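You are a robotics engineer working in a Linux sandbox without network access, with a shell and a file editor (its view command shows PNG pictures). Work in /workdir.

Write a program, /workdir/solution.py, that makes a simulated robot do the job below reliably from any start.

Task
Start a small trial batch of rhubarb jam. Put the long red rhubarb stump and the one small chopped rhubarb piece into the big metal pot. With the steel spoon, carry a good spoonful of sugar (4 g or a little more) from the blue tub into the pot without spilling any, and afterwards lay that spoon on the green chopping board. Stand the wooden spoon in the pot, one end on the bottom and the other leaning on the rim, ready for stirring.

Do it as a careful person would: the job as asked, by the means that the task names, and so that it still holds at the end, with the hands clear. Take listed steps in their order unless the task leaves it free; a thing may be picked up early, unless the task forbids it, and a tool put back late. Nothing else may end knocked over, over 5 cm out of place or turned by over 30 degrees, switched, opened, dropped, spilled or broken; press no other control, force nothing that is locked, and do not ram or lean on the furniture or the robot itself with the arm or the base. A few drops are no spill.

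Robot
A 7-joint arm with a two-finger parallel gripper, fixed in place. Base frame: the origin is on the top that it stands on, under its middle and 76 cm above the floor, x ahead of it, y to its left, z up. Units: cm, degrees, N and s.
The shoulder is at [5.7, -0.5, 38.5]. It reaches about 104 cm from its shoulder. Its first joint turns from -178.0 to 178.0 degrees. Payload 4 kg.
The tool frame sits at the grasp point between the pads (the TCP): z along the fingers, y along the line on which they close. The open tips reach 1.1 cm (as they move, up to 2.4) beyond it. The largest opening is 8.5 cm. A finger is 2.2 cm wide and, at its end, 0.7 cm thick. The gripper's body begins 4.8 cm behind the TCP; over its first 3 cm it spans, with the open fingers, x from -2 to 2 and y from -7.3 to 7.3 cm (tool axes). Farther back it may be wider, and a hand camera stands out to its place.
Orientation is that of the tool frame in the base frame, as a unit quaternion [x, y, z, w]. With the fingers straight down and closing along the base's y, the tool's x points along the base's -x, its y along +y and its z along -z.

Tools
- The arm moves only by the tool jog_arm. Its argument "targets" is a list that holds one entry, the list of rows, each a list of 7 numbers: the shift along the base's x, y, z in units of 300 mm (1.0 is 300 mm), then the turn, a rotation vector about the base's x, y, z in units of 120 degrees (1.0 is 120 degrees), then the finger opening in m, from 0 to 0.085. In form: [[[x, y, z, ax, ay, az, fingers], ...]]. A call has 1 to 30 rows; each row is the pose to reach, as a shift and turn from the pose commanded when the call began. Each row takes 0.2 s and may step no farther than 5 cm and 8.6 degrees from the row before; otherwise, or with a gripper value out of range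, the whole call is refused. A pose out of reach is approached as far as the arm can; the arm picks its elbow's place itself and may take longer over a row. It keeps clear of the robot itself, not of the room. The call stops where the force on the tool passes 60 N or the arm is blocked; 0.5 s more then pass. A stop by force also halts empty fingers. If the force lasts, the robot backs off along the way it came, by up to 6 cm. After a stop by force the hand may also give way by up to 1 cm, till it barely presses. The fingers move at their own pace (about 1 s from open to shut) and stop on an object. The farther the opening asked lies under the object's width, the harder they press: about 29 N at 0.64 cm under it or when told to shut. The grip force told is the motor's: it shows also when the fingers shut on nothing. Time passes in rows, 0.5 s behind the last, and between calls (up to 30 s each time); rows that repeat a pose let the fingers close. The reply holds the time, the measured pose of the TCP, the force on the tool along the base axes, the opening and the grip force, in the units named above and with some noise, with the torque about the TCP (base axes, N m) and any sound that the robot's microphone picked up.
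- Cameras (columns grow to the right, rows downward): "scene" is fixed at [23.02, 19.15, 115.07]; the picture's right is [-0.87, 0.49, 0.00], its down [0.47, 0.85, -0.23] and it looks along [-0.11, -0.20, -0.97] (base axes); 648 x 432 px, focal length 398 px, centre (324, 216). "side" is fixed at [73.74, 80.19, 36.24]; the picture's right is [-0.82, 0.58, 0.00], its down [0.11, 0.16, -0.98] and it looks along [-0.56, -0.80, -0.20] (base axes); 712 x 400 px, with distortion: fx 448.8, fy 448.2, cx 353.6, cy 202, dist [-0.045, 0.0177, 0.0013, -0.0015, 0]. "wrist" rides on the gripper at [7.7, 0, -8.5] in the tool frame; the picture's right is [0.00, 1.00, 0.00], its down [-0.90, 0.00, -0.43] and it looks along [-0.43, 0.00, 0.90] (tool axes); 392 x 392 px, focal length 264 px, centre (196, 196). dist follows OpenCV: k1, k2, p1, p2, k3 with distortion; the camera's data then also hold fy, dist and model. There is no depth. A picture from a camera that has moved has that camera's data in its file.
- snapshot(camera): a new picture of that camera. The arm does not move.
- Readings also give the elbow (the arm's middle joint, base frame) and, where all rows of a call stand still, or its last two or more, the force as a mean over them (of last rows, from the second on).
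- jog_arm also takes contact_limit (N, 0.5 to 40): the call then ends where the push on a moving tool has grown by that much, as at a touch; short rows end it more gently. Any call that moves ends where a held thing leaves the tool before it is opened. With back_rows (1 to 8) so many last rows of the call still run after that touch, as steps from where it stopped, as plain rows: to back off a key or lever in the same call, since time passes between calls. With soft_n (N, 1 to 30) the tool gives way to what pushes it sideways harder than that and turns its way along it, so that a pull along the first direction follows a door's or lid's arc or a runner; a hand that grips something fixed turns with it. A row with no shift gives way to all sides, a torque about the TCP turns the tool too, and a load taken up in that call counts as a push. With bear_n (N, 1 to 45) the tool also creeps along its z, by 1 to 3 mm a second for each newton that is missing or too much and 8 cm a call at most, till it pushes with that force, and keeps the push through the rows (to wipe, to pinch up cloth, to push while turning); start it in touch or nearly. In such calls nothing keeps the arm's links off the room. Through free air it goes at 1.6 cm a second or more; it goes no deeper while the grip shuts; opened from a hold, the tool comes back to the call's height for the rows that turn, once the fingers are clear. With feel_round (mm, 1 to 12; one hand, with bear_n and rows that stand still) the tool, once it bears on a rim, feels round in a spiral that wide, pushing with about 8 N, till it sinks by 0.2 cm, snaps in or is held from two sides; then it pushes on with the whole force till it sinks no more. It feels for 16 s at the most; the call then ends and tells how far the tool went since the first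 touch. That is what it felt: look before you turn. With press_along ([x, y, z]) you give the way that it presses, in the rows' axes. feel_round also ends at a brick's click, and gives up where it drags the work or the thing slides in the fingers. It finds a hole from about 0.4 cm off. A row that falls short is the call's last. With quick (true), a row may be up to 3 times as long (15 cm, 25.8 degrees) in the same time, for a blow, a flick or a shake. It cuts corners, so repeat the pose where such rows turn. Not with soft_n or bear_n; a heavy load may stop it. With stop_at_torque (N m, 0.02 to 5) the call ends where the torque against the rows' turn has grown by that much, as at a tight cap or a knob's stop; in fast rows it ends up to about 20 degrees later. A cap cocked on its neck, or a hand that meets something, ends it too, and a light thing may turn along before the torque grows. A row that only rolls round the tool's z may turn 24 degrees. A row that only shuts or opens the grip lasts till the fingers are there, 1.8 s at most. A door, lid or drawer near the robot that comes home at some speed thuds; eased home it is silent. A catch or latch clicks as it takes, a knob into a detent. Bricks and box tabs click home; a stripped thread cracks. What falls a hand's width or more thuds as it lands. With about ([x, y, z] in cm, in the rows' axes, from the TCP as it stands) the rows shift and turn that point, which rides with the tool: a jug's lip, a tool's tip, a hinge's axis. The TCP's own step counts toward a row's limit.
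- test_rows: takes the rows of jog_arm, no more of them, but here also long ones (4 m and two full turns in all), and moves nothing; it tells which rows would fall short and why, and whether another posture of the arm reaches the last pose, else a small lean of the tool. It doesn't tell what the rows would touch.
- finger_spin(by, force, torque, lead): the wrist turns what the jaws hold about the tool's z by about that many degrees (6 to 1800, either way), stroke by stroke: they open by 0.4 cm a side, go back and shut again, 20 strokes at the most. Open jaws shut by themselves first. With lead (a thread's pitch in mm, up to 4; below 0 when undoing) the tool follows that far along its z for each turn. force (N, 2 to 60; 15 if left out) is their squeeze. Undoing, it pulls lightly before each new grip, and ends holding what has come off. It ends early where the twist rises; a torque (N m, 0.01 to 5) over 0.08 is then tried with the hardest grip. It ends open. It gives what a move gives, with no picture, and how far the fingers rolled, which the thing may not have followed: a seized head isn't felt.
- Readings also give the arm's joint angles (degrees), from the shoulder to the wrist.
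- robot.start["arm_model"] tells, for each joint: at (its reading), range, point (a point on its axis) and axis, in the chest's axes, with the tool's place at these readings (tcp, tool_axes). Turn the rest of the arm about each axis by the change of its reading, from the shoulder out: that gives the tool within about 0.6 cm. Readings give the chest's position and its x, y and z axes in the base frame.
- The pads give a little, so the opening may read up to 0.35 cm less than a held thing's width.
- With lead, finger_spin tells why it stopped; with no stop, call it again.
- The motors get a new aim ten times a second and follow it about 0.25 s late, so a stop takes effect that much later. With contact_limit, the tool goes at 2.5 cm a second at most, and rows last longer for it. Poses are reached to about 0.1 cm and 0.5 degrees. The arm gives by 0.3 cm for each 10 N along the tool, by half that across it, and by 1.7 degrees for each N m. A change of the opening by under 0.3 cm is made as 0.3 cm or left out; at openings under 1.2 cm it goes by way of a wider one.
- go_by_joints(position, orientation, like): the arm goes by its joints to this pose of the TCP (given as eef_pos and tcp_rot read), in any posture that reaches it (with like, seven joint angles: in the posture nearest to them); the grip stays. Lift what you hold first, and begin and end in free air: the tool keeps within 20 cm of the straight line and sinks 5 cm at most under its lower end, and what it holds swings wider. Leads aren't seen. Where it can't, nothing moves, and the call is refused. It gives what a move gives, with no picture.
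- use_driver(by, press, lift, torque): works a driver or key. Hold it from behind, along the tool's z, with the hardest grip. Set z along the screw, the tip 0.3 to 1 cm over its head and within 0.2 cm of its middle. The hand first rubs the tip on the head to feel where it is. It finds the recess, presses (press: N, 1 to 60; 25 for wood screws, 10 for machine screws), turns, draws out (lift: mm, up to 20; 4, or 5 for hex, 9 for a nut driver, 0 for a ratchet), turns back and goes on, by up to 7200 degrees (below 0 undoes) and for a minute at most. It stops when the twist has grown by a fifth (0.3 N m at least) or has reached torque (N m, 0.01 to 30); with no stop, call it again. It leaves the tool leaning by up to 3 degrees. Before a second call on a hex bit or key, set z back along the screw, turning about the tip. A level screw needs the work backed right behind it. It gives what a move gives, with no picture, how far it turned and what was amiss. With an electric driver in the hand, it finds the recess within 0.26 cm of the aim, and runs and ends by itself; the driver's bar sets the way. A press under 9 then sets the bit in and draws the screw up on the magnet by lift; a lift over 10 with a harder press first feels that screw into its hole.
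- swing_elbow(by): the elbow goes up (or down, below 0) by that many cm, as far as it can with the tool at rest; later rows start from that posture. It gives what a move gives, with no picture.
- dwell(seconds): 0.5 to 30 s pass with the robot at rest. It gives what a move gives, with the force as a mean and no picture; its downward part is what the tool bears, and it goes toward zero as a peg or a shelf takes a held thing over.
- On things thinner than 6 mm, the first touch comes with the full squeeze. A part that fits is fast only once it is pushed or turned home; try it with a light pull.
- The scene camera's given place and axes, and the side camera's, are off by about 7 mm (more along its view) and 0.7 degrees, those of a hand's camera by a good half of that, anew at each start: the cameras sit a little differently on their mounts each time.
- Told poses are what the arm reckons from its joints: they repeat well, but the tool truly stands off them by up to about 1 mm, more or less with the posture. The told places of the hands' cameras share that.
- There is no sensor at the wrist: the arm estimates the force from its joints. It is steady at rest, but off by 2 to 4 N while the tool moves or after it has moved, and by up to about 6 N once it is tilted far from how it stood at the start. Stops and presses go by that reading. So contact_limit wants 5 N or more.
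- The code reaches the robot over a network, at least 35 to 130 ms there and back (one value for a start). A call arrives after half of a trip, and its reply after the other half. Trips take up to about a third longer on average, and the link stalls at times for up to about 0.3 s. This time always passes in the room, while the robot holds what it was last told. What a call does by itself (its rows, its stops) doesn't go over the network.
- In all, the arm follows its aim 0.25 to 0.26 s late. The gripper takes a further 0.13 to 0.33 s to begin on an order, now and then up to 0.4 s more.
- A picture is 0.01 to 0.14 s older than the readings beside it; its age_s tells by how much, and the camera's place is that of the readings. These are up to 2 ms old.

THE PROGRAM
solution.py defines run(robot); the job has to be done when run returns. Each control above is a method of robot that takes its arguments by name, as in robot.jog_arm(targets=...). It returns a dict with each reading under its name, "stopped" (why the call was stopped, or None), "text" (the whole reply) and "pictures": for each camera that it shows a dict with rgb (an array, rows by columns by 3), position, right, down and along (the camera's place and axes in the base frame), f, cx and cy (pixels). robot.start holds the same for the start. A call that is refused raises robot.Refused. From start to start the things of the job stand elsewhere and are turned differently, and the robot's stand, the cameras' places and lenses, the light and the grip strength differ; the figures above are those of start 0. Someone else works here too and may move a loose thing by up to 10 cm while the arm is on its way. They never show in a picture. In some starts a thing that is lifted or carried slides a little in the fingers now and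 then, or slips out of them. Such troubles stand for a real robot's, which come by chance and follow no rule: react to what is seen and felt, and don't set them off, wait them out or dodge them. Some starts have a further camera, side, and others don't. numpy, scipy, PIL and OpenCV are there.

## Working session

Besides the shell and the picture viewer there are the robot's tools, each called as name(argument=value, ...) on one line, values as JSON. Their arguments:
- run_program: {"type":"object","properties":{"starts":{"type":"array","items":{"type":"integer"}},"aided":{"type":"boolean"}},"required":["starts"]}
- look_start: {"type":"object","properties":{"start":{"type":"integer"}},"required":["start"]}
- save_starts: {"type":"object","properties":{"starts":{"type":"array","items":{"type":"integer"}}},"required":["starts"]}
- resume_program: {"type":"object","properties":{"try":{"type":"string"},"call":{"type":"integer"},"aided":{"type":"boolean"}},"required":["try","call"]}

Start 0 reads:
clock: 0.0
eef_pos: [45.17, 8.17, 46.06]
tcp_rot: [0.0, 1.0, -0.001, -0.001]
force: [0.0, 0.0, 0.0]
moment: [0.0, 0.0, 0.0]
finger_gap: 8.53
grip_force: 0.1
joint angles: [-32.6, 23.7, -67.5, 81.4, 21.8, 89.2, 146.7]
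elbow: [19.31, -9.62, 77.19]
chest position: [-0.0, -0.01, 38.48]
chest axes: [[1.0, -0.0002, 0.0], [0.0002, 1.0, 0.0], [0.0, 0.0, 1.0]]
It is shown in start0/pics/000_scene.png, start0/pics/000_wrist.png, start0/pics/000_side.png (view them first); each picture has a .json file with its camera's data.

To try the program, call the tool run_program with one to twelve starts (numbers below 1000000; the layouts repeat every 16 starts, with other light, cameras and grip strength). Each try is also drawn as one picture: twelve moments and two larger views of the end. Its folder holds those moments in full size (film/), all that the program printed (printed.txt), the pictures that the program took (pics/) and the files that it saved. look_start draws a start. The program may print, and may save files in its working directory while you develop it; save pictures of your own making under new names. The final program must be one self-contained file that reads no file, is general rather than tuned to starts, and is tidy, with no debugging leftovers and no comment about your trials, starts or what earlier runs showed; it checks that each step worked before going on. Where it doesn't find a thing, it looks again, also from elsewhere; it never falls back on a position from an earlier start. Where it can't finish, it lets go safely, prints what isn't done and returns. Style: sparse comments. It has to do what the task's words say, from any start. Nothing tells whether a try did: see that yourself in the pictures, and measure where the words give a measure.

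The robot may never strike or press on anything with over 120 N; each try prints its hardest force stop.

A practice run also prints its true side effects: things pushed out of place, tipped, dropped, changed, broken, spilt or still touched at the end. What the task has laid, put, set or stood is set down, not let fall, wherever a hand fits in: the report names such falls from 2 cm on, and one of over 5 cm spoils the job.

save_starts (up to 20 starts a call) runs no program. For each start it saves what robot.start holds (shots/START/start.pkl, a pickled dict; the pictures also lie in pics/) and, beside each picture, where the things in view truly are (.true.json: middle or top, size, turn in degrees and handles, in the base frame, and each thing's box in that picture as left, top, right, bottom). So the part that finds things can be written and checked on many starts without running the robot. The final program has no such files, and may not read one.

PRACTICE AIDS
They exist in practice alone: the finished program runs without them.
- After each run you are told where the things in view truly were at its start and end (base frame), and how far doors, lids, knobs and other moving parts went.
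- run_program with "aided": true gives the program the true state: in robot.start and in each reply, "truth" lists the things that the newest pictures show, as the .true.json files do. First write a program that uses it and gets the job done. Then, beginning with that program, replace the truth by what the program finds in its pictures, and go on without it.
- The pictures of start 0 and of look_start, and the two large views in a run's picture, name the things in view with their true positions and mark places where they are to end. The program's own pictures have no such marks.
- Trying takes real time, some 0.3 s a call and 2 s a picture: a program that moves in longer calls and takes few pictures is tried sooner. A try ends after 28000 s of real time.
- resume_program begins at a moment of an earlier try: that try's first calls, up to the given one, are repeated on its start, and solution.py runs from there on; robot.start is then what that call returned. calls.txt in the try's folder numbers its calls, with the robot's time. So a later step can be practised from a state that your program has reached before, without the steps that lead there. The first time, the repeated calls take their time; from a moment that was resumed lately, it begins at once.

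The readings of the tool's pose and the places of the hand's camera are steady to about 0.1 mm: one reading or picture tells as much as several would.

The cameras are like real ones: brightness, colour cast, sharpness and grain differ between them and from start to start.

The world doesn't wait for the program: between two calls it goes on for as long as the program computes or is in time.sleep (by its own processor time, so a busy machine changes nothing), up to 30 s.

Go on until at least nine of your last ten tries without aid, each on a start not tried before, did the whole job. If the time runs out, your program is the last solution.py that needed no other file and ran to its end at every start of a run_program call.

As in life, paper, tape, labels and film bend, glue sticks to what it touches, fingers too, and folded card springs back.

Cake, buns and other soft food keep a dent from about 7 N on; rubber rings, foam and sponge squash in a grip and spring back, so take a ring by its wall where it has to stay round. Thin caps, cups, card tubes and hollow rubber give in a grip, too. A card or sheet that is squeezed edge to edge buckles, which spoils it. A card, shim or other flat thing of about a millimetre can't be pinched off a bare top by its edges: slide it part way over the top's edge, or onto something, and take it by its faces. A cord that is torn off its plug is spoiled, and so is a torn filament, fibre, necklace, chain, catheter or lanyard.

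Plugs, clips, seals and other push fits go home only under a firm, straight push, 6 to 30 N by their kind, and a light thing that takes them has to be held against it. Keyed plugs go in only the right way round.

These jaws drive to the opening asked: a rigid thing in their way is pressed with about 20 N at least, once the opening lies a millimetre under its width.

```bash
cd /workdir; ls -laR . | head -50; cat start0/pics/*.json; nproc; free -g; python3 -V
```

```text
.:
total 16
drwxr-xr-x  4 agent agent 4096 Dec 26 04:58 .
drwxr-xr-x 22 root  root  4096 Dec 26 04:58 ..
drwxr-xr-x  2 agent agent 4096 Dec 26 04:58 pics
drwxr-xr-x  3 agent agent 4096 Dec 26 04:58 start0

./pics:
total 8
drwxr-xr-x 2 agent agent 4096 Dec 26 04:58 .
drwxr-xr-x 4 agent agent 4096 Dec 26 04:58 ..

./start0:
total 12
drwxr-xr-x 3 agent agent 4096 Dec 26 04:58 .
drwxr-xr-x 4 agent agent 4096 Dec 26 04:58 ..
drwxr-xr-x 2 agent agent 4096 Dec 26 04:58 pics

./start0/pics:
total 1044
drwxr-xr-x 2 agent agent   4096 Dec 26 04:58 .
drwxr-xr-x 3 agent agent   4096 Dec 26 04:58 ..
-rw-r--r-- 1 agent agent    196 Jan  1  1970 000_scene.json
-rw-r--r-- 1 agent agent 431362 Jan  1  1970 000_scene.png
-rw-r--r-- 1 agent agent    273 Jan  1  1970 000_side.json
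-rw-r--r-- 1 agent agent 386972 Jan  1  1970 000_side.png
-rw-r--r-- 1 agent agent    189 Jan  1  1970 000_wrist.json
-rw-r--r-- 1 agent agent 222138 Jan  1  1970 000_wrist.png
{"position": [23.02, 19.15, 115.07], "right": [-0.8735, 0.4868, 0.0], "down": [0.4734, 0.8494, -0.2332], "along": [-0.1135, -0.2037, -0.9724], "f": 398.1, "cx": 324.0, "cy": 216.0, "age_s": 0.126}{"position": [73.74, 80.19, 36.24], "right": [-0.8178, 0.5755, 0.0], "down": [0.1135, 0.1612, -0.9804], "along": [-0.5643, -0.8017, -0.1971], "f": 448.8, "cx": 353.6, "cy": 202.0, "fy": 448.2, "dist": [-0.045, 0.0177, 0.0013, -0.0015, 0], "model": "radial", "age_s": 0.105}{"position": [37.54, 8.16, 54.52], "right": [0.0001, 1.0, -0.0015], "down": [0.9038, 0.0006, 0.428], "along": [0.428, -0.0014, -0.9038], "f": 264.0, "cx": 196.0, "cy": 196.0, "age_s": 0.11}2
               total        used        free      shared  buff/cache   available
Mem:               3           0           3           0           0           3
Swap:              0           0           0
Python 3.13.15
```

View /workdir/start0/pics/000_scene.png

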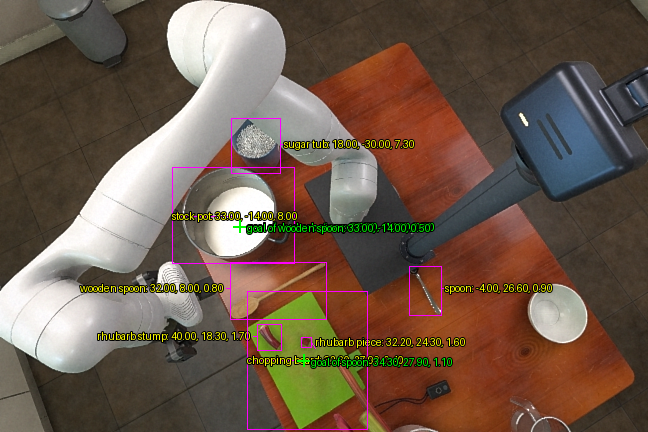

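View /workdir/start0/pics/000_wrist.png

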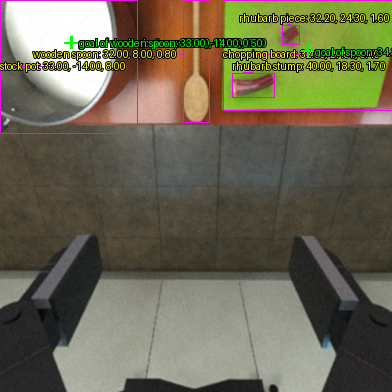

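View /workdir/start0/pics/000_side.png

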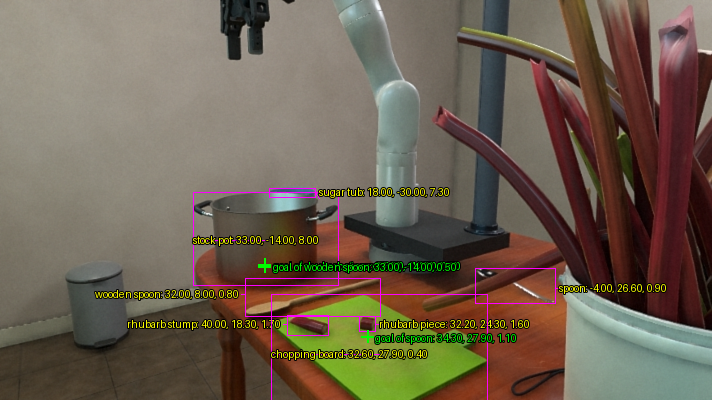

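save_starts(starts=[0,1,2,3,4,5,6,7,8,9,10,11,12,13,14,15])

```text
shots/0: start.pkl, pics/000_scene.true.json, pics/000_wrist.true.json, pics/000_side.true.json
shots/1: start.pkl, pics/000_scene.true.json, pics/000_wrist.true.json, pics/000_side.true.json
shots/2: start.pkl, pics/000_scene.true.json, pics/000_wrist.true.json, pics/000_side.true.json
shots/3: start.pkl, pics/000_scene.true.json, pics/000_wrist.true.json, pics/000_side.true.json
shots/4: start.pkl, pics/000_scene.true.json, pics/000_wrist.true.json, pics/000_side.true.json
shots/5: start.pkl, pics/000_scene.true.json, pics/000_wrist.true.json, pics/000_side.true.json
shots/6: start.pkl, pics/000_scene.true.json, pics/000_wrist.true.json, pics/000_side.true.json
shots/7: start.pkl, pics/000_scene.true.json, pics/000_wrist.true.json, pics/000_side.true.json
shots/8: start.pkl, pics/000_scene.true.json, pics/000_wrist.true.json, pics/000_side.true.json
shots/9: start.pkl, pics/000_scene.true.json, pics/000_wrist.true.json, pics/000_side.true.json
shots/10: start.pkl, pics/000_scene.true.json, pics/000_wrist.true.json, pics/000_side.true.json
shots/11: start.pkl, pics/000_scene.true.json, pics/000_wrist.true.json, pics/000_side.true.json
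shots/12: start.pkl, pics/000_scene.true.json, pics/000_wrist.true.json, pics/000_side.true.json
shots/13: start.pkl, pics/000_scene.true.json, pics/000_wrist.true.json, pics/000_side.true.json
shots/14: start.pkl, pics/000_scene.true.json, pics/000_wrist.true.json, pics/000_side.true.json
shots/15: start.pkl, pics/000_scene.true.json, pics/000_wrist.true.json, pics/000_side.true.json
```

```bash
cd /workdir; ls shots/0 shots/0/pics; cat shots/0/pics/*.true.json; python3 -c "
import pickle
d=pickle.load(open('shots/0/start.pkl','rb'))
for k,v in d.items():
    if k=='pictures':
        for c,p in v.items(): print(c,{a:(b if a!='rgb' else b.shape) for a,b in p.items()})
    else: print(k,v)
"; pip list 2>/dev/null
```

```text
shots/0:
pics
start.pkl

shots/0/pics:
000_scene.json
000_scene.png
000_scene.true.json
000_side.json
000_side.png
000_side.true.json
000_wrist.json
000_wrist.png
000_wrist.true.json
{"time_s": 0.0, "things": [{"name": "rhubarb stump", "centre": [40.0, 18.3, 1.7], "size": [7.8, 3.2, 1.7], "yaw": -76.0, "tilt": 0, "foot_top_z": [0.8, 2.5], "box": [257, 324, 281, 350]}, {"name": "stock pot", "centre": [33.0, -14.0, 8.0], "size": [33.9, 23.3, 16.0], "yaw": -45.0, "tilt": 0, "foot_top_z": [0.0, 16.0], "handles": [[44.1, -25.1, 14.6], [21.9, -2.9, 14.6]], "box": [172, 167, 294, 263]}, {"name": "rhubarb piece", "centre": [32.2, 24.3, 1.6], "size": [2.1, 2.0, 1.6], "yaw": -55.0, "tilt": 0, "foot_top_z": [0.8, 2.4], "box": [301, 337, 311, 347]}, {"name": "spoon", "centre": [-4.0, 26.6, 0.9], "size": [18.9, 3.9, 1.8], "yaw": -90.0, "tilt": 0, "foot_top_z": [0.0, 1.8], "handles": [[-4.0, 29.2, 0.8]], "box": [409, 266, 441, 315]}, {"name": "sugar tub", "centre": [18.0, -30.0, 7.3], "size": [12.6, 12.3, 14.5], "yaw": -90.0, "tilt": 0, "foot_top_z": [0.0, 14.5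], "box": [231, 118, 280, 173]}, {"name": "chopping board", "centre": [32.6, 27.9, 0.4], "size": [29.8, 23.8, 0.8], "yaw": -89.0, "tilt": 0, "foot_top_z": [0.0, 0.8], "box": [247, 291, 367, 429]}, {"name": "wooden spoon", "centre": [32.0, 8.0, 0.8], "size": [29.9, 4.8, 1.6], "yaw": 0.0, "tilt": 0, "foot_top_z": [0.0, 1.6], "handles": [[26.1, 8.0, 0.6]], "box": [230, 262, 326, 319]}, {"name": "pot", "top": [33.0, -14.0, 0.5], "size": [16.8, 16.8], "yaw": -45.0}]}{"time_s": 0.0, "things": [{"name": "rhubarb stump", "centre": [40.0, 18.3, 1.7], "size": [7.8, 3.2, 1.7], "yaw": -76.0, "tilt": 0, "foot_top_z": [0.8, 2.5], "box": [287, 315, 328, 335]}, {"name": "stock pot", "centre": [33.0, -14.0, 8.0], "size": [33.9, 23.3, 16.0], "yaw": -45.0, "tilt": 0, "foot_top_z": [0.0, 16.0], "handles": [[44.1, -25.1, 14.6], [21.9, -2.9, 14.6]], "box": [193, 192, 338, 285]}, {"name": "rhubarb piece", "centre": [32.2, 24.3, 1.6], "size": [2.1, 2.0, 1.6], "yaw": -55.0, "tilt": 0, "foot_top_z": [0.8, 2.4], "box": [359, 316, 375, 331]}, {"name": "spoon", "centre": [-4.0, 26.6, 0.9], "size": [18.9, 3.9, 1.8], "yaw": -90.0, "tilt": 0, "foot_top_z": [0.0, 1.8], "handles": [[-4.0, 29.2, 0.8]], "box": [475, 268, 555, 303]}, {"name": "sugar tub", "centre": [18.0, -30.0, 7.3], "size": [12.6, 12.3, 14.5], "yaw": -90.0, "tilt": 0, "foot_top_z": [0.0, 14.5], "box": [269, 188, 315, 197]}, {"name": "chopping board", "centre": [32.6, 27.9, 0.4], "size": [29.8, 23.8, 0.8], "yaw": -89.0, "tilt": 0, "foot_top_z": [0.0, 0.8], "box": [271, 294, 487, 409]}, {"name": "wooden spoon", "centre": [32.0, 8.0, 0.8], "size": [29.9, 4.8, 1.6], "yaw": 0.0, "tilt": 0, "foot_top_z": [0.0, 1.6], "handles": [[26.1, 8.0, 0.6]], "box": [245, 278, 380, 316]}, {"name": "pot", "top": [33.0, -14.0, 0.5], "size": [16.8, 16.8], "yaw":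 -45.0}]}{"time_s": 0.0, "things": [{"name": "rhubarb stump", "centre": [40.0, 18.3, 1.7], "size": [7.8, 3.2, 1.7], "yaw": -76.0, "tilt": 0, "foot_top_z": [0.8, 2.5], "box": [232, 73, 274, 97]}, {"name": "stock pot", "centre": [33.0, -14.0, 8.0], "size": [33.9, 23.3, 16.0], "yaw": -45.0, "tilt": 0, "foot_top_z": [0.0, 16.0], "handles": [[44.1, -25.1, 14.6], [21.9, -2.9, 14.6]], "box": [0, 0, 137, 133]}, {"name": "rhubarb piece", "centre": [32.2, 24.3, 1.6], "size": [2.1, 2.0, 1.6], "yaw": -55.0, "tilt": 0, "foot_top_z": [0.8, 2.4], "box": [282, 25, 299, 44]}, {"name": "spoon", "centre": [-4.0, 26.6, 0.9], "size": [18.9, 3.9, 1.8], "yaw": -90.0, "tilt": 0, "foot_top_z": [0.0, 1.8], "handles": [[-4.0, 29.2, 0.8]]}, {"name": "sugar tub", "centre": [18.0, -30.0, 7.3], "size": [12.6, 12.3, 14.5], "yaw": -90.0, "tilt": 0, "foot_top_z": [0.0, 14.5]}, {"name": "chopping board", "centre": [32.6, 27.9, 0.4], "size": [29.8, 23.8, 0.8], "yaw": -89.0, "tilt": 0, "foot_top_z": [0.0, 0.8], "box": [223, 0, 392, 110]}, {"name": "wooden spoon", "centre": [32.0, 8.0, 0.8], "size": [29.9, 4.8, 1.6], "yaw": 0.0, "tilt": 0, "foot_top_z": [0.0, 1.6], "handles": [[26.1, 8.0, 0.6]], "box": [183, 0, 209, 122]}, {"name": "pot", "top": [33.0, -14.0, 0.5], "size": [16.8, 16.8], "yaw": -45.0}]}stopped None
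text clock: 0.0
eef_pos: [45.17, 8.17, 46.06]
tcp_rot: [0.0, 1.0, -0.001, -0.001]
force: [0.0, 0.0, 0.0]
moment: [0.0, 0.0, 0.0]
finger_gap: 8.53
grip_force: 0.1
joint angles: [-32.6, 23.7, -67.5, 81.4, 21.8, 89.2, 146.7]
elbow: [19.31, -9.62, 77.19]
chest position: [-0.0, -0.01, 38.48]
chest axes: [[1.0, -0.0002, 0.0], [0.0002, 1.0, 0.0], [0.0, 0.0, 1.0]]
clock 0.0
eef_pos [45.17, 8.17, 46.06]
tcp_rot [0.0, 1.0, -0.001, -0.001]
force [0.0, 0.0, 0.0]
moment [0.0, 0.0, 0.0]
finger_gap 8.53
grip_force 0.1
joint angles [-32.6, 23.7, -67.5, 81.4, 21.8, 89.2, 146.7]
elbow [19.31, -9.62, 77.19]
chest position [-0.0, -0.01, 38.48]
chest axes [[1.0, -0.0002, 0.0], [0.0002, 1.0, 0.0], [0.0, 0.0, 1.0]]
scene {'position': array([ 23.02,  19.15, 115.07]), 'right': array([-0.8735,  0.4868,  0.    ]), 'down': array([ 0.4734,  0.8494, -0.2332]), 'along': array([-0.1135, -0.2037, -0.9724]), 'f': 398.1, 'cx': 324.0, 'cy': 216.0, 'age_s': 0.126, 'rgb': (432, 648, 3)}
wrist {'position': array([37.54,  8.16, 54.52]), 'right': array([ 1.0e-04,  1.0e+00, -1.5e-03]), 'down': array([9.038e-01, 6.000e-04, 4.280e-01]), 'along': array([ 0.428 , -0.0014, -0.9038]), 'f': 264.0, 'cx': 196.0, 'cy': 196.0, 'age_s': 0.11, 'rgb': (392, 392, 3)}
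side {'position': array([73.74, 80.19, 36.24]), 'right': array([-0.8178,  0.5755,  0.    ]), 'down': array([ 0.1135,  0.1612, -0.9804]), 'along': array([-0.5643, -0.8017, -0.1971]), 'f': 448.8, 'cx': 353.6, 'cy': 202.0, 'fy': 448.2, 'dist': array([-0.045 ,  0.0177,  0.0013, -0.0015,  0.    ]), 'model': 'radial', 'age_s': 0.105, 'rgb': (400, 712, 3)}
arm_model {'at': [-32.58, 23.72, -67.46, 81.38, 21.81, 89.22, 146.67], 'range': [[-175.0, 175.0], [-126.0, 126.0], [-175.0, 175.0], [2.0, 145.0], [-175.0, 175.0], [-117.0, 117.0], [-175.0, 175.0]], 'point': [[6.0, 0.0, -12.83], [5.71, -0.45, 0.0], [12.5, -5.55, 19.26], [19.31, -9.61, 38.76], [36.39, 2.35, 38.68], [45.22, 8.19, 38.52], [45.19, 8.19, 21.77]], 'axis': [[0.0, 0.0, 1.0], [0.5385, 0.8426, 0.0], [-0.3389, 0.2166, -0.9155], [-0.506, 0.7784, 0.3715], [-0.835, -0.5501, 0.0153], [-0.5501, 0.8351, 0.0], [0.0014, 0.0009, 1.0]], 'slides': [False, False, False, False, False, False, False], 'tcp': [45.17, 8.18, 7.57], 'tool_axes': [[-1.0, -0.0007, 0.0014], [-0.0007, 1.0, -0.0009], [-0.0014, -0.0009, -1.0]]}
```

```bash
cd /workdir; python3 -c "
import pickle,json,numpy as np
from PIL import Image
for s in range(16):
    d=pickle.load(open(f'shots/{s}/start.pkl','rb'))
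    print('---',s,d['eef_pos'],d['tcp_rot'],d['chest position'],list(d['pictures']), d['joint angles'])
    for c,p in d['pictures'].items(): print('   ',c,p['position'],p['along'],p['f'],p['rgb'].shape)
    t=json.load(open(f'shots/{s}/pics/000_scene.true.json'))
    for th in t['things']: print('     ',th['name'],th.get('centre',th.get('top')),th['size'],th['yaw'],th.get('tilt'),th.get('handles'))
for cam in ['scene','side','wrist']:
  for k in range(4):
    ims=[Image.open(f'shots/{s}/pics/000_{cam}.png') for s in range(4*k,4*k+4)]
    w,h=ims[0].size
    M=Image.new('RGB',(2*w,2*h))
    for i,im in enumerate(ims): M.paste(im,((i%2)*w,(i//2)*h))
    M.save(f'pics/m_{cam}{k}.png')
"; python3 -c "import cv2,scipy,numpy;print(cv2.__version__,scipy.__version__,numpy.__version__)"; python3 -c "import matplotlib"; python3 -c "import sklearn"; python3 -c "import torch"; which gcc g++ cc
```

```text
--- 0 [45.17, 8.17, 46.06] [0.0, 1.0, -0.001, -0.001] [-0.0, -0.01, 38.48] ['scene', 'wrist', 'side'] [-32.6, 23.7, -67.5, 81.4, 21.8, 89.2, 146.7]
    scene [ 23.02  19.15 115.07] [-0.1135 -0.2037 -0.9724] 398.1 (432, 648, 3)
    wrist [37.54  8.16 54.52] [ 0.428  -0.0014 -0.9038] 264.0 (392, 392, 3)
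    side [73.74 80.19 36.24] [-0.5643 -0.8017 -0.1971] 448.8 (400, 712, 3)
      rhubarb stump [40.0, 18.3, 1.7] [7.8, 3.2, 1.7] -76.0 0 None
      stock pot [33.0, -14.0, 8.0] [33.9, 23.3, 16.0] -45.0 0 [[44.1, -25.1, 14.6], [21.9, -2.9, 14.6]]
      rhubarb piece [32.2, 24.3, 1.6] [2.1, 2.0, 1.6] -55.0 0 None
      spoon [-4.0, 26.6, 0.9] [18.9, 3.9, 1.8] -90.0 0 [[-4.0, 29.2, 0.8]]
      sugar tub [18.0, -30.0, 7.3] [12.6, 12.3, 14.5] -90.0 0 None
      chopping board [32.6, 27.9, 0.4] [29.8, 23.8, 0.8] -89.0 0 None
      wooden spoon [32.0, 8.0, 0.8] [29.9, 4.8, 1.6] 0.0 0 [[26.1, 8.0, 0.6]]
      pot [33.0, -14.0, 0.5] [16.8, 16.8] -45.0 None None
--- 1 [42.39, 17.78, 46.75] [0.0, 1.0, 0.0, 0.0] [0.01, 0.01, 38.48] ['scene', 'wrist', 'side'] [4.0, 14.7, -29.4, 80.1, 7.2, 87.0, 147.0]
    scene [ 28.67  31.18 117.62] [ 6.000e-04 -1.535e-01 -9.882e-01] 483.2 (432, 648, 3)
    wrist [34.76 17.82 55.2 ] [ 4.300e-01 -1.000e-04 -9.028e-01] 264.0 (392, 392, 3)
    side [119.46   6.65  37.76] [-9.849e-01 -1.000e-04 -1.731e-01] 511.5 (400, 712, 3)
      rhubarb stump [40.0, 28.3, 1.7] [7.8, 3.2, 1.7] -76.0 0 None
      stock pot [33.0, -4.0, 8.0] [33.9, 23.3, 16.0] -45.0 0 [[44.1, -15.1, 14.6], [21.9, 7.1, 14.6]]
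      rhubarb piece [32.2, 34.3, 1.6] [2.1, 2.0, 1.6] -55.0 0 None
      spoon [5.4, 27.1, 0.9] [18.9, 3.9, 1.8] 72.0 0 [[4.6, 24.6, 0.8]]
      sugar tub [18.0, -20.0, 7.3] [12.6, 12.3, 14.5] -90.0 0 None
      chopping board [32.6, 37.9, 0.4] [29.8, 23.8, 0.8] -89.0 0 None
      wooden spoon [32.0, 18.0, 0.8] [29.9, 4.8, 1.6] 0.0 0 [[26.1, 18.0, 0.6]]
      pot [33.0, -4.0, 0.5] [16.8, 16.8] -45.0 None None
--- 2 [19.47, 32.23, 47.81] [0.0, 1.0, 0.0, 0.0] [-0.0, 0.01, 38.48] ['scene', 'wrist', 'side'] [66.8, 4.8, -0.3, 88.2, 0.0, 87.0, 112.9]
    scene [ 71.73  21.01 144.57] [-0.3943 -0.1565 -0.9056] 593.5 (432, 648, 3)
    wrist [11.84 32.25 56.26] [ 0.4311  0.001  -0.9023] 264.0 (392, 392, 3)
    side [ 73.11 -65.09  61.43] [-0.6139  0.6296 -0.4762] 392.6 (400, 712, 3)
      rhubarb stump [40.0, 23.3, 1.7] [7.8, 3.2, 1.7] -76.0 0 None
      stock pot [33.0, -9.0, 8.0] [33.9, 23.3, 16.0] -45.0 0 [[44.1, -20.1, 14.6], [21.9, 2.1, 14.6]]
      rhubarb piece [32.2, 29.3, 1.6] [2.1, 2.0, 1.6] -55.0 0 None
      spoon [5.0, 32.2, 0.9] [18.9, 3.9, 1.8] -132.0 0 [[6.8, 34.2, 0.8]]
      sugar tub [18.0, -25.0, 7.3] [12.6, 12.3, 14.5] -90.0 0 None
      chopping board [32.6, 32.9, 0.4] [29.8, 23.8, 0.8] -89.0 0 None
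      wooden spoon [32.0, 13.0, 0.8] [29.9, 4.8, 1.6] 0.0 0 [[26.1, 13.0, 0.6]]
      pot [33.0, -9.0, 0.5] [16.8, 16.8] -45.0 None None
      rhubarb stalk [22.1, 62.8, 26.8] [59.3, 2.7, 12.5] -81.0 53 None
      rhubarb stalk [29.8, 58.7, 20.2] [47.2, 4.1, 8.7] -89.0 53 None
      rhubarb stalk [20.4, 60.2, 19.9] [39.5, 3.3, 3.4] -140.0 94 None
      rhubarb stalk [17.3, 64.8, 19.9] [44.9, 3.5, 5.6] 171.0 58 None
      rhubarb stalk [16.0, 67.0, 22.8] [48.9, 3.6, 7.3] -92.0 62 None
      rhubarb stalk [26.2, 67.6, 23.6] [48.7, 3.1, 4.3] -17.0 106 None
      rhubarb stalk [23.9, 58.9, 14.2] [41.9, 3.0, 23.6] -85.0 9 None
      rhubarb stalk [31.3, 67.0, 24.1] [50.7, 2.9, 3.6] -28.0 109 None
--- 3 [50.45, -9.14, 38.09] [0.0, 1.0, 0.0, 0.001] [-0.0, 0.0, 38.48] ['scene', 'wrist', 'side'] [20.3, 25.5, 48.9, 86.3, -19.4, 77.0, -149.8]
    scene [ 42.67  57.39 139.98] [-0.1663 -0.3974 -0.9024] 520.9 (432, 648, 3)
    wrist [42.7  -9.12 46.53] [ 4.316e-01 -8.000e-04 -9.021e-01] 264.0 (392, 392, 3)
    side [110.44 -15.51  54.5 ] [-0.8874  0.1829 -0.4233] 518.1 (400, 712, 3)
      rhubarb stump [40.0, 23.3, 1.7] [7.8, 3.2, 1.7] -76.0 0 None
      stock pot [33.0, -9.0, 8.0] [33.9, 23.3, 16.0] -45.0 0 [[44.1, -20.1, 14.6], [21.9, 2.1, 14.6]]
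      rhubarb piece [32.2, 29.3, 1.6] [2.1, 2.0, 1.6] -55.0 0 None
      spoon [6.2, 27.6, 0.9] [18.9, 3.9, 1.8] -83.0 0 [[5.9, 30.2, 0.8]]
      sugar tub [18.0, -25.0, 7.3] [12.6, 12.3, 14.5] -90.0 0 None
      chopping board [32.6, 32.9, 0.4] [29.8, 23.8, 0.8] -89.0 0 None
      wooden spoon [32.0, 13.0, 0.8] [29.9, 4.8, 1.6] 0.0 0 [[26.1, 13.0, 0.6]]
      pot [33.0, -9.0, 0.5] [16.8, 16.8] -45.0 None None
--- 4 [47.32, 21.57, 37.29] [0.0, 1.0, 0.0, 0.0] [0.01, 0.0, 38.47] ['scene', 'wrist', 'side'] [5.5, 26.9, -34.3, 82.7, 15.3, 75.0, 139.2]
    scene [ 49.84  56.11 105.35] [-0.0933 -0.2897 -0.9525] 485.3 (432, 648, 3)
    wrist [39.64 21.62 45.74] [ 4.306e-01  2.000e-04 -9.026e-01] 264.0 (392, 392, 3)
    side [ 43.82 108.51  57.32] [-0.0845 -0.8866 -0.4548] 518.1 (400, 712, 3)
      rhubarb stump [16.7, 40.0, 1.7] [7.8, 3.2, 1.7] 14.0 0 None
      stock pot [49.0, 33.0, 8.0] [33.9, 23.3, 16.0] 45.0 0 [[60.1, 44.1, 14.6], [37.9, 21.9, 14.6]]
      rhubarb piece [10.7, 32.2, 1.6] [2.1, 2.0, 1.6] 35.0 0 None
      spoon [22.9, 1.4, 0.9] [18.9, 3.9, 1.8] -175.0 0 [[25.5, 1.6, 0.8]]
      sugar tub [65.0, 18.0, 7.3] [12.6, 12.3, 14.5] 0.0 0 None
      chopping board [7.1, 32.6, 0.4] [29.8, 23.8, 0.8] 1.0 0 None
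      wooden spoon [27.0, 32.0, 0.8] [29.9, 4.8, 1.6] 90.0 0 [[27.0, 26.1, 0.6]]
      pot [49.0, 33.0, 0.5] [16.8, 16.8] 45.0 None None
--- 5 [44.54, 11.36, 48.11] [0.001, 1.0, 0.001, 0.0] [0.0, -0.01, 38.49] ['scene', 'wrist', 'side'] [-26.8, 23.1, -66.6, 77.6, 21.1, 92.6, 143.0]
    scene [ 20.34  42.64 112.84] [ 0.0153 -0.3444 -0.9387] 401.0 (432, 648, 3)
    wrist [36.92 11.36 56.57] [ 0.4307  0.0014 -0.9025] 264.0 (392, 392, 3)
    side [145.19 -35.26  45.54] [-0.9379  0.2847 -0.1982] 518.1 (400, 712, 3)
      rhubarb stump [40.0, 23.3, 1.7] [7.8, 3.2, 1.7] -76.0 0 None
      stock pot [33.0, -9.0, 8.0] [33.9, 23.3, 16.0] -45.0 0 [[44.1, -20.1, 14.6], [21.9, 2.1, 14.6]]
      rhubarb piece [32.2, 29.3, 1.6] [2.1, 2.0, 1.6] -55.0 0 None
      spoon [10.9, 34.5, 0.9] [18.9, 3.9, 1.8] 80.0 0 [[10.5, 31.9, 0.8]]
      sugar tub [18.0, -25.0, 7.3] [12.6, 12.3, 14.5] -90.0 0 None
      chopping board [32.6, 32.9, 0.4] [29.8, 23.8, 0.8] -89.0 0 None
      wooden spoon [32.0, 13.0, 0.8] [29.9, 4.8, 1.6] 0.0 0 [[26.1, 13.0, 0.6]]
      pot [33.0, -9.0, 0.5] [16.8, 16.8] -45.0 None None
--- 6 [45.47, -7.27, 40.92] [0.0, 1.0, 0.0, 0.0] [0.01, -0.01, 38.49] ['scene', 'wrist', 'side'] [116.7, -44.8, 80.8, 92.3, 44.2, 94.8, 145.1]
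    scene [ 37.22  16.61 115.29] [-0.2482 -0.1468 -0.9575] 457.0 (432, 648, 3)
    wrist [37.81 -7.28 49.42] [ 4.313e-01  2.000e-04 -9.022e-01] 264.0 (392, 392, 3)
    side [ 99.76 -40.34  53.81] [-0.806   0.391  -0.4444] 518.1 (400, 712, 3)
      rhubarb stump [40.0, 23.3, 1.7] [7.8, 3.2, 1.7] -76.0 0 None
      stock pot [33.0, -9.0, 8.0] [33.9, 23.3, 16.0] -45.0 0 [[44.1, -20.1, 14.6], [21.9, 2.1, 14.6]]
      rhubarb piece [32.2, 29.3, 1.6] [2.1, 2.0, 1.6] -55.0 0 None
      spoon [13.7, 27.6, 0.9] [18.9, 3.9, 1.8] -90.0 0 [[13.7, 30.2, 0.8]]
      sugar tub [18.0, -25.0, 7.3] [12.6, 12.3, 14.5] -90.0 0 None
      chopping board [32.6, 32.9, 0.4] [29.8, 23.8, 0.8] -89.0 0 None
      wooden spoon [32.0, 13.0, 0.8] [29.9, 4.8, 1.6] 0.0 0 [[26.1, 13.0, 0.6]]
      pot [33.0, -9.0, 0.5] [16.8, 16.8] -45.0 None None
--- 7 [43.41, -15.2, 47.17] [0.0, 1.0, 0.001, 0.0] [-0.0, 0.01, 38.47] ['scene', 'wrist', 'side'] [9.7, 14.0, 42.8, 81.5, -9.5, 88.2, -147.5]
    scene [ 30.83   5.54 120.22] [-0.1338 -0.0324 -0.9905] 491.2 (432, 648, 3)
    wrist [ 35.69 -15.16  55.64] [ 4.298e-01  6.000e-04 -9.029e-01] 264.0 (392, 392, 3)
    side [137.61 -26.2   71.42] [-0.872   0.2133 -0.4406] 518.1 (400, 712, 3)
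      rhubarb stump [40.0, 23.3, 1.7] [7.8, 3.2, 1.7] -76.0 0 None
      stock pot [33.0, -9.0, 8.0] [33.9, 23.3, 16.0] -45.0 0 [[44.1, -20.1, 14.6], [21.9, 2.1, 14.6]]
      rhubarb piece [32.2, 29.3, 1.6] [2.1, 2.0, 1.6] -55.0 0 None
      spoon [-4.9, 36.8, 0.9] [18.9, 3.9, 1.8] -160.0 0 [[-2.4, 37.7, 0.8]]
      sugar tub [18.0, -25.0, 7.3] [12.6, 12.3, 14.5] -90.0 0 None
      chopping board [32.6, 32.9, 0.4] [29.8, 23.8, 0.8] -89.0 0 None
      wooden spoon [32.0, 13.0, 0.8] [29.9, 4.8, 1.6] 0.0 0 [[26.1, 13.0, 0.6]]
      pot [33.0, -9.0, 0.5] [16.8, 16.8] -45.0 None None
--- 8 [43.16, 33.07, 37.86] [0.001, 1.0, 0.0, 0.0] [0.0, 0.01, 38.48] ['scene', 'wrist', 'side'] [38.9, 27.2, -4.3, 76.0, 2.0, 76.9, 136.8]
    scene [ 64.57 -19.29 142.04] [-0.2856  0.0961 -0.9535] 593.5 (432, 648, 3)
    wrist [35.45 33.14 46.34] [ 0.4298  0.0012 -0.903 ] 264.0 (392, 392, 3)
    side [109.08 -17.94  56.93] [-0.8618  0.2264 -0.4539] 518.1 (400, 712, 3)
      rhubarb stump [40.0, 23.3, 1.7] [7.8, 3.2, 1.7] -76.0 0 None
      stock pot [33.0, -9.0, 8.0] [33.9, 23.3, 16.0] -45.0 0 [[44.1, -20.1, 14.6], [21.9, 2.1, 14.6]]
      rhubarb piece [32.2, 29.3, 1.6] [2.1, 2.0, 1.6] -55.0 0 None
      spoon [1.6, 35.3, 0.9] [18.9, 3.9, 1.8] 106.0 0 [[2.3, 32.8, 0.8]]
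      sugar tub [18.0, -25.0, 7.3] [12.6, 12.3, 14.5] -90.0 0 None
      chopping board [32.6, 32.9, 0.4] [29.8, 23.8, 0.8] -89.0 0 None
      wooden spoon [32.0, 13.0, 0.8] [29.9, 4.8, 1.6] 0.0 0 [[26.1, 13.0, 0.6]]
      pot [33.0, -9.0, 0.5] [16.8, 16.8] -45.0 None None
      rhubarb stalk [29.8, 58.7, 20.2] [47.2, 4.1, 8.7] -89.0 53 None
      rhubarb stalk [22.1, 62.8, 26.8] [59.3, 2.7, 12.5] -81.0 53 None
      rhubarb stalk [31.3, 67.0, 24.1] [50.7, 2.9, 3.6] -28.0 109 None
      rhubarb stalk [32.3, 66.1, 20.7] [43.2, 2.5, 3.7] -71.0 94 None
      rhubarb stalk [20.4, 60.2, 19.9] [39.5, 3.3, 3.4] -140.0 94 None
      rhubarb stalk [23.9, 58.9, 14.2] [41.9, 3.0, 23.6] -85.0 9 None
      rhubarb stalk [26.2, 67.6, 23.6] [48.7, 3.1, 4.3] -17.0 106 None
      rhubarb stalk [27.3, 63.6, 14.1] [30.2, 2.7, 3.8] -122.0 113 None
--- 9 [42.56, 17.63, 45.11] [0.0, 1.0, 0.0, 0.002] [-0.0, 0.0, 38.47] ['scene', 'wrist', 'side'] [-15.6, 22.3, -61.3, 82.3, 19.6, 86.6, 135.1]
    scene [ 10.39  35.99 112.53] [ 0.0471 -0.2795 -0.959 ] 395.1 (432, 648, 3)
    wrist [34.83 17.64 53.55] [ 4.346e-01  4.000e-04 -9.006e-01] 264.0 (392, 392, 3)
    side [ 87.43 -55.62  52.3 ] [-0.7365  0.5378 -0.4104] 440.2 (400, 712, 3)
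      rhubarb stump [40.0, 23.3, 1.7] [7.8, 3.2, 1.7] -76.0 0 None
      stock pot [33.0, -9.0, 8.0] [33.9, 23.3, 16.0] -45.0 0 [[44.1, -20.1, 14.6], [21.9, 2.1, 14.6]]
      rhubarb piece [32.2, 29.3, 1.6] [2.1, 2.0, 1.6] -55.0 0 None
      spoon [1.9, 38.2, 0.9] [18.9, 3.9, 1.8] -11.0 0 [[-0.7, 38.7, 0.8]]
      sugar tub [18.0, -25.0, 7.3] [12.6, 12.3, 14.5] -90.0 0 None
      chopping board [32.6, 32.9, 0.4] [29.8, 23.8, 0.8] -89.0 0 None
      wooden spoon [32.0, 13.0, 0.8] [29.9, 4.8, 1.6] 0.0 0 [[26.1, 13.0, 0.6]]
      pot [33.0, -9.0, 0.5] [16.8, 16.8] -45.0 None None
--- 10 [46.8, 9.21, 39.89] [0.0, 1.0, 0.0, 0.0] [-0.0, 0.0, 38.49] ['scene', 'wrist', 'side'] [-28.3, 27.5, -63.1, 87.8, 24.7, 80.0, 143.4]
    scene [ 34.62  39.91 148.67] [-0.1692 -0.2589 -0.951 ] 559.2 (432, 648, 3)
    wrist [39.02  9.23 48.37] [ 4.315e-01 -8.000e-04 -9.021e-01] 264.0 (392, 392, 3)
    side [ 93.2  -48.02  54.75] [-0.752   0.4778 -0.4542] 518.1 (400, 712, 3)
      rhubarb stump [40.0, 28.3, 1.7] [7.8, 3.2, 1.7] -76.0 0 None
      stock pot [33.0, -4.0, 8.0] [33.9, 23.3, 16.0] -45.0 0 [[44.1, -15.1, 14.6], [21.9, 7.1, 14.6]]
      rhubarb piece [32.2, 34.3, 1.6] [2.1, 2.0, 1.6] -55.0 0 None
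      spoon [6.2, 27.3, 0.9] [18.9, 3.9, 1.8] 128.0 0 [[7.8, 25.2, 0.8]]
      sugar tub [18.0, -20.0, 7.3] [12.6, 12.3, 14.5] -90.0 0 None
      chopping board [32.6, 37.9, 0.4] [29.8, 23.8, 0.8] -89.0 0 None
      wooden spoon [32.0, 18.0, 0.8] [29.9, 4.8, 1.6] 0.0 0 [[26.1, 18.0, 0.6]]
      pot [33.0, -4.0, 0.5] [16.8, 16.8] -45.0 None None
--- 11 [41.81, 19.07, 39.07] [0.0, 1.0, 0.0, 0.0] [0.0, 0.0, 38.48] ['scene', 'wrist', 'side'] [-0.3, 18.4, -38.1, 91.5, 11.7, 74.1, 140.4]
    scene [ 21.42  34.41 112.44] [-0.0278 -0.2985 -0.954 ] 385.5 (432, 648, 3)
    wrist [34.1  19.14 47.56] [ 4.294e-01 -8.000e-04 -9.031e-01] 264.0 (392, 392, 3)
    side [117.31  -2.86  39.78] [-0.9674  0.0448 -0.2493] 518.1 (400, 712, 3)
      rhubarb stump [40.0, 23.3, 1.7] [7.8, 3.2, 1.7] -76.0 0 None
      stock pot [33.0, -9.0, 8.0] [33.9, 23.3, 16.0] -45.0 0 [[44.1, -20.1, 14.6], [21.9, 2.1, 14.6]]
      rhubarb piece [32.2, 29.3, 1.6] [2.1, 2.0, 1.6] -55.0 0 None
      spoon [5.3, 28.3, 0.9] [18.9, 3.9, 1.8] -37.0 0 [[3.2, 29.9, 0.8]]
      sugar tub [18.0, -25.0, 7.3] [12.6, 12.3, 14.5] -90.0 0 None
      chopping board [32.6, 32.9, 0.4] [29.8, 23.8, 0.8] -89.0 0 None
      wooden spoon [32.0, 13.0, 0.8] [29.9, 4.8, 1.6] 0.0 0 [[26.1, 13.0, 0.6]]
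      pot [33.0, -9.0, 0.5] [16.8, 16.8] -45.0 None None
--- 12 [39.84, -12.8, 44.89] [-0.002, 1.0, -0.001, 0.001] [-0.01, 0.01, 38.49] ['scene', 'wrist', 'side'] [32.0, 10.0, 63.8, 92.7, -9.1, 82.8, -147.3]
    scene [ 39.76  35.34 114.82] [-0.1211 -0.2686 -0.9556] 448.2 (432, 648, 3)
    wrist [ 32.13 -12.91  53.36] [ 4.311e-01  3.000e-04 -9.023e-01] 264.0 (392, 392, 3)
    side [112.15 -26.1   38.72] [-0.926   0.3103 -0.2151] 490.4 (400, 712, 3)
      rhubarb stump [40.0, 28.3, 1.7] [7.8, 3.2, 1.7] -76.0 0 None
      stock pot [33.0, -4.0, 8.0] [33.9, 23.3, 16.0] -45.0 0 [[44.1, -15.1, 14.6], [21.9, 7.1, 14.6]]
      rhubarb piece [32.2, 34.3, 1.6] [2.1, 2.0, 1.6] -55.0 0 None
      spoon [9.1, 33.7, 0.9] [18.9, 3.9, 1.8] 163.0 0 [[11.6, 33.0, 0.8]]
      sugar tub [18.0, -20.0, 7.3] [12.6, 12.3, 14.5] -90.0 0 None
      chopping board [32.6, 37.9, 0.4] [29.8, 23.8, 0.8] -89.0 0 None
      wooden spoon [32.0, 18.0, 0.8] [29.9, 4.8, 1.6] 0.0 0 [[26.1, 18.0, 0.6]]
      pot [33.0, -4.0, 0.5] [16.8, 16.8] -45.0 None None
--- 13 [39.88, 14.78, 38.82] [0.0, 1.0, 0.001, 0.001] [-0.02, 0.01, 38.47] ['scene', 'wrist', 'side'] [-16.2, 15.5, -50.1, 97.9, 12.4, 72.3, 143.4]
    scene [ 28.85  32.82 114.65] [-0.0279 -0.2629 -0.9644] 375.2 (432, 648, 3)
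    wrist [32.26 14.74 47.28] [ 4.316e-01  4.000e-04 -9.020e-01] 264.0 (392, 392, 3)
    side [117.61  21.32  45.83] [-0.9411 -0.1461 -0.3049] 518.1 (400, 712, 3)
      rhubarb stump [40.0, 28.3, 1.7] [7.8, 3.2, 1.7] -76.0 0 None
      stock pot [33.0, -4.0, 8.0] [33.9, 23.3, 16.0] -45.0 0 [[44.1, -15.1, 14.6], [21.9, 7.1, 14.6]]
      rhubarb piece [32.2, 34.3, 1.6] [2.1, 2.0, 1.6] -55.0 0 None
      spoon [7.7, 35.7, 0.9] [18.9, 3.9, 1.8] -128.0 0 [[9.3, 37.8, 0.8]]
      sugar tub [18.0, -20.0, 7.3] [12.6, 12.3, 14.5] -90.0 0 None
      chopping board [32.6, 37.9, 0.4] [29.8, 23.8, 0.8] -89.0 0 None
      wooden spoon [32.0, 18.0, 0.8] [29.9, 4.8, 1.6] 0.0 0 [[26.1, 18.0, 0.6]]
      pot [33.0, -4.0, 0.5] [16.8, 16.8] -45.0 None None
--- 14 [44.22, -12.74, 43.25] [-0.001, 1.0, -0.001, -0.001] [-0.01, -0.02, 38.49] ['scene', 'wrist', 'side'] [0.5, 13.0, 24.4, 87.6, -5.2, 80.6, -155.6]
    scene [ 44.04  39.84 109.93] [-0.2029 -0.3441 -0.9167] 455.3 (432, 648, 3)
    wrist [ 36.52 -12.76  51.73] [ 0.4281 -0.0026 -0.9038] 264.0 (392, 392, 3)
    side [113.81 -13.28  48.99] [-0.9239  0.1574 -0.3488] 518.1 (400, 712, 3)
      rhubarb stump [40.0, 23.3, 1.7] [7.8, 3.2, 1.7] -76.0 0 None
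      stock pot [33.0, -9.0, 8.0] [33.9, 23.3, 16.0] -45.0 0 [[44.1, -20.1, 14.6], [21.9, 2.1, 14.6]]
      rhubarb piece [32.2, 29.3, 1.6] [2.1, 2.0, 1.6] -55.0 0 None
      spoon [5.0, 39.7, 0.9] [18.9, 3.9, 1.8] 176.0 0 [[7.6, 39.5, 0.8]]
      sugar tub [18.0, -25.0, 7.3] [12.6, 12.3, 14.5] -90.0 0 None
      chopping board [32.6, 32.9, 0.4] [29.8, 23.8, 0.8] -89.0 0 None
      wooden spoon [32.0, 13.0, 0.8] [29.9, 4.8, 1.6] 0.0 0 [[26.1, 13.0, 0.6]]
      pot [33.0, -9.0, 0.5] [16.8, 16.8] -45.0 None None
--- 15 [42.98, 18.12, 45.64] [-0.001, 1.0, 0.001, 0.0] [-0.02, 0.01, 38.47] ['scene', 'wrist', 'side'] [-8.1, 19.5, -49.0, 80.4, 14.6, 86.5, 140.0]
    scene [ 47.76 -29.19 145.18] [-0.1943  0.1118 -0.9745] 593.5 (432, 648, 3)
    wrist [35.25 18.06 54.11] [ 0.4315  0.0018 -0.9021] 264.0 (392, 392, 3)
    side [148.58   9.1   52.26] [-0.962  -0.0825 -0.2603] 518.1 (400, 712, 3)
      rhubarb stump [40.0, 18.3, 1.7] [7.8, 3.2, 1.7] -76.0 0 None
      stock pot [33.0, -14.0, 8.0] [33.9, 23.3, 16.0] -45.0 0 [[44.1, -25.1, 14.6], [21.9, -2.9, 14.6]]
      rhubarb piece [32.2, 24.3, 1.6] [2.1, 2.0, 1.6] -55.0 0 None
      spoon [4.0, 31.1, 0.9] [18.9, 3.9, 1.8] -33.0 0 [[1.8, 32.5, 0.8]]
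      sugar tub [18.0, -30.0, 7.3] [12.6, 12.3, 14.5] -90.0 0 None
      chopping board [32.6, 27.9, 0.4] [29.8, 23.8, 0.8] -89.0 0 None
      wooden spoon [32.0, 8.0, 0.8] [29.9, 4.8, 1.6] 0.0 0 [[26.1, 8.0, 0.6]]
      pot [33.0, -14.0, 0.5] [16.8, 16.8] -45.0 None None
4.12.0 1.16.1 2.3.5Traceback (most recent call last):
  File "<string>", line 1, in <module>
    import matplotlib
ModuleNotFoundError: No module named 'matplotlib'
Traceback (most recent call last):
  File "<string>", line 1, in <module>
    import sklearn
ModuleNotFoundError: No module named 'sklearn'
Traceback (most recent call last):
  File "<string>", line 1, in <module>
    import torch
ModuleNotFoundError: No module named 'torch'
which: no gcc in (/usr/local/sbin:/usr/local/bin:/usr/sbin:/usr/bin:/sbin:/bin)
which: no g++ in (/usr/local/sbin:/usr/local/bin:/usr/sbin:/usr/bin:/sbin:/bin)
which: no cc in (/usr/local/sbin:/usr/local/bin:/usr/sbin:/usr/bin:/sbin:/bin)
```

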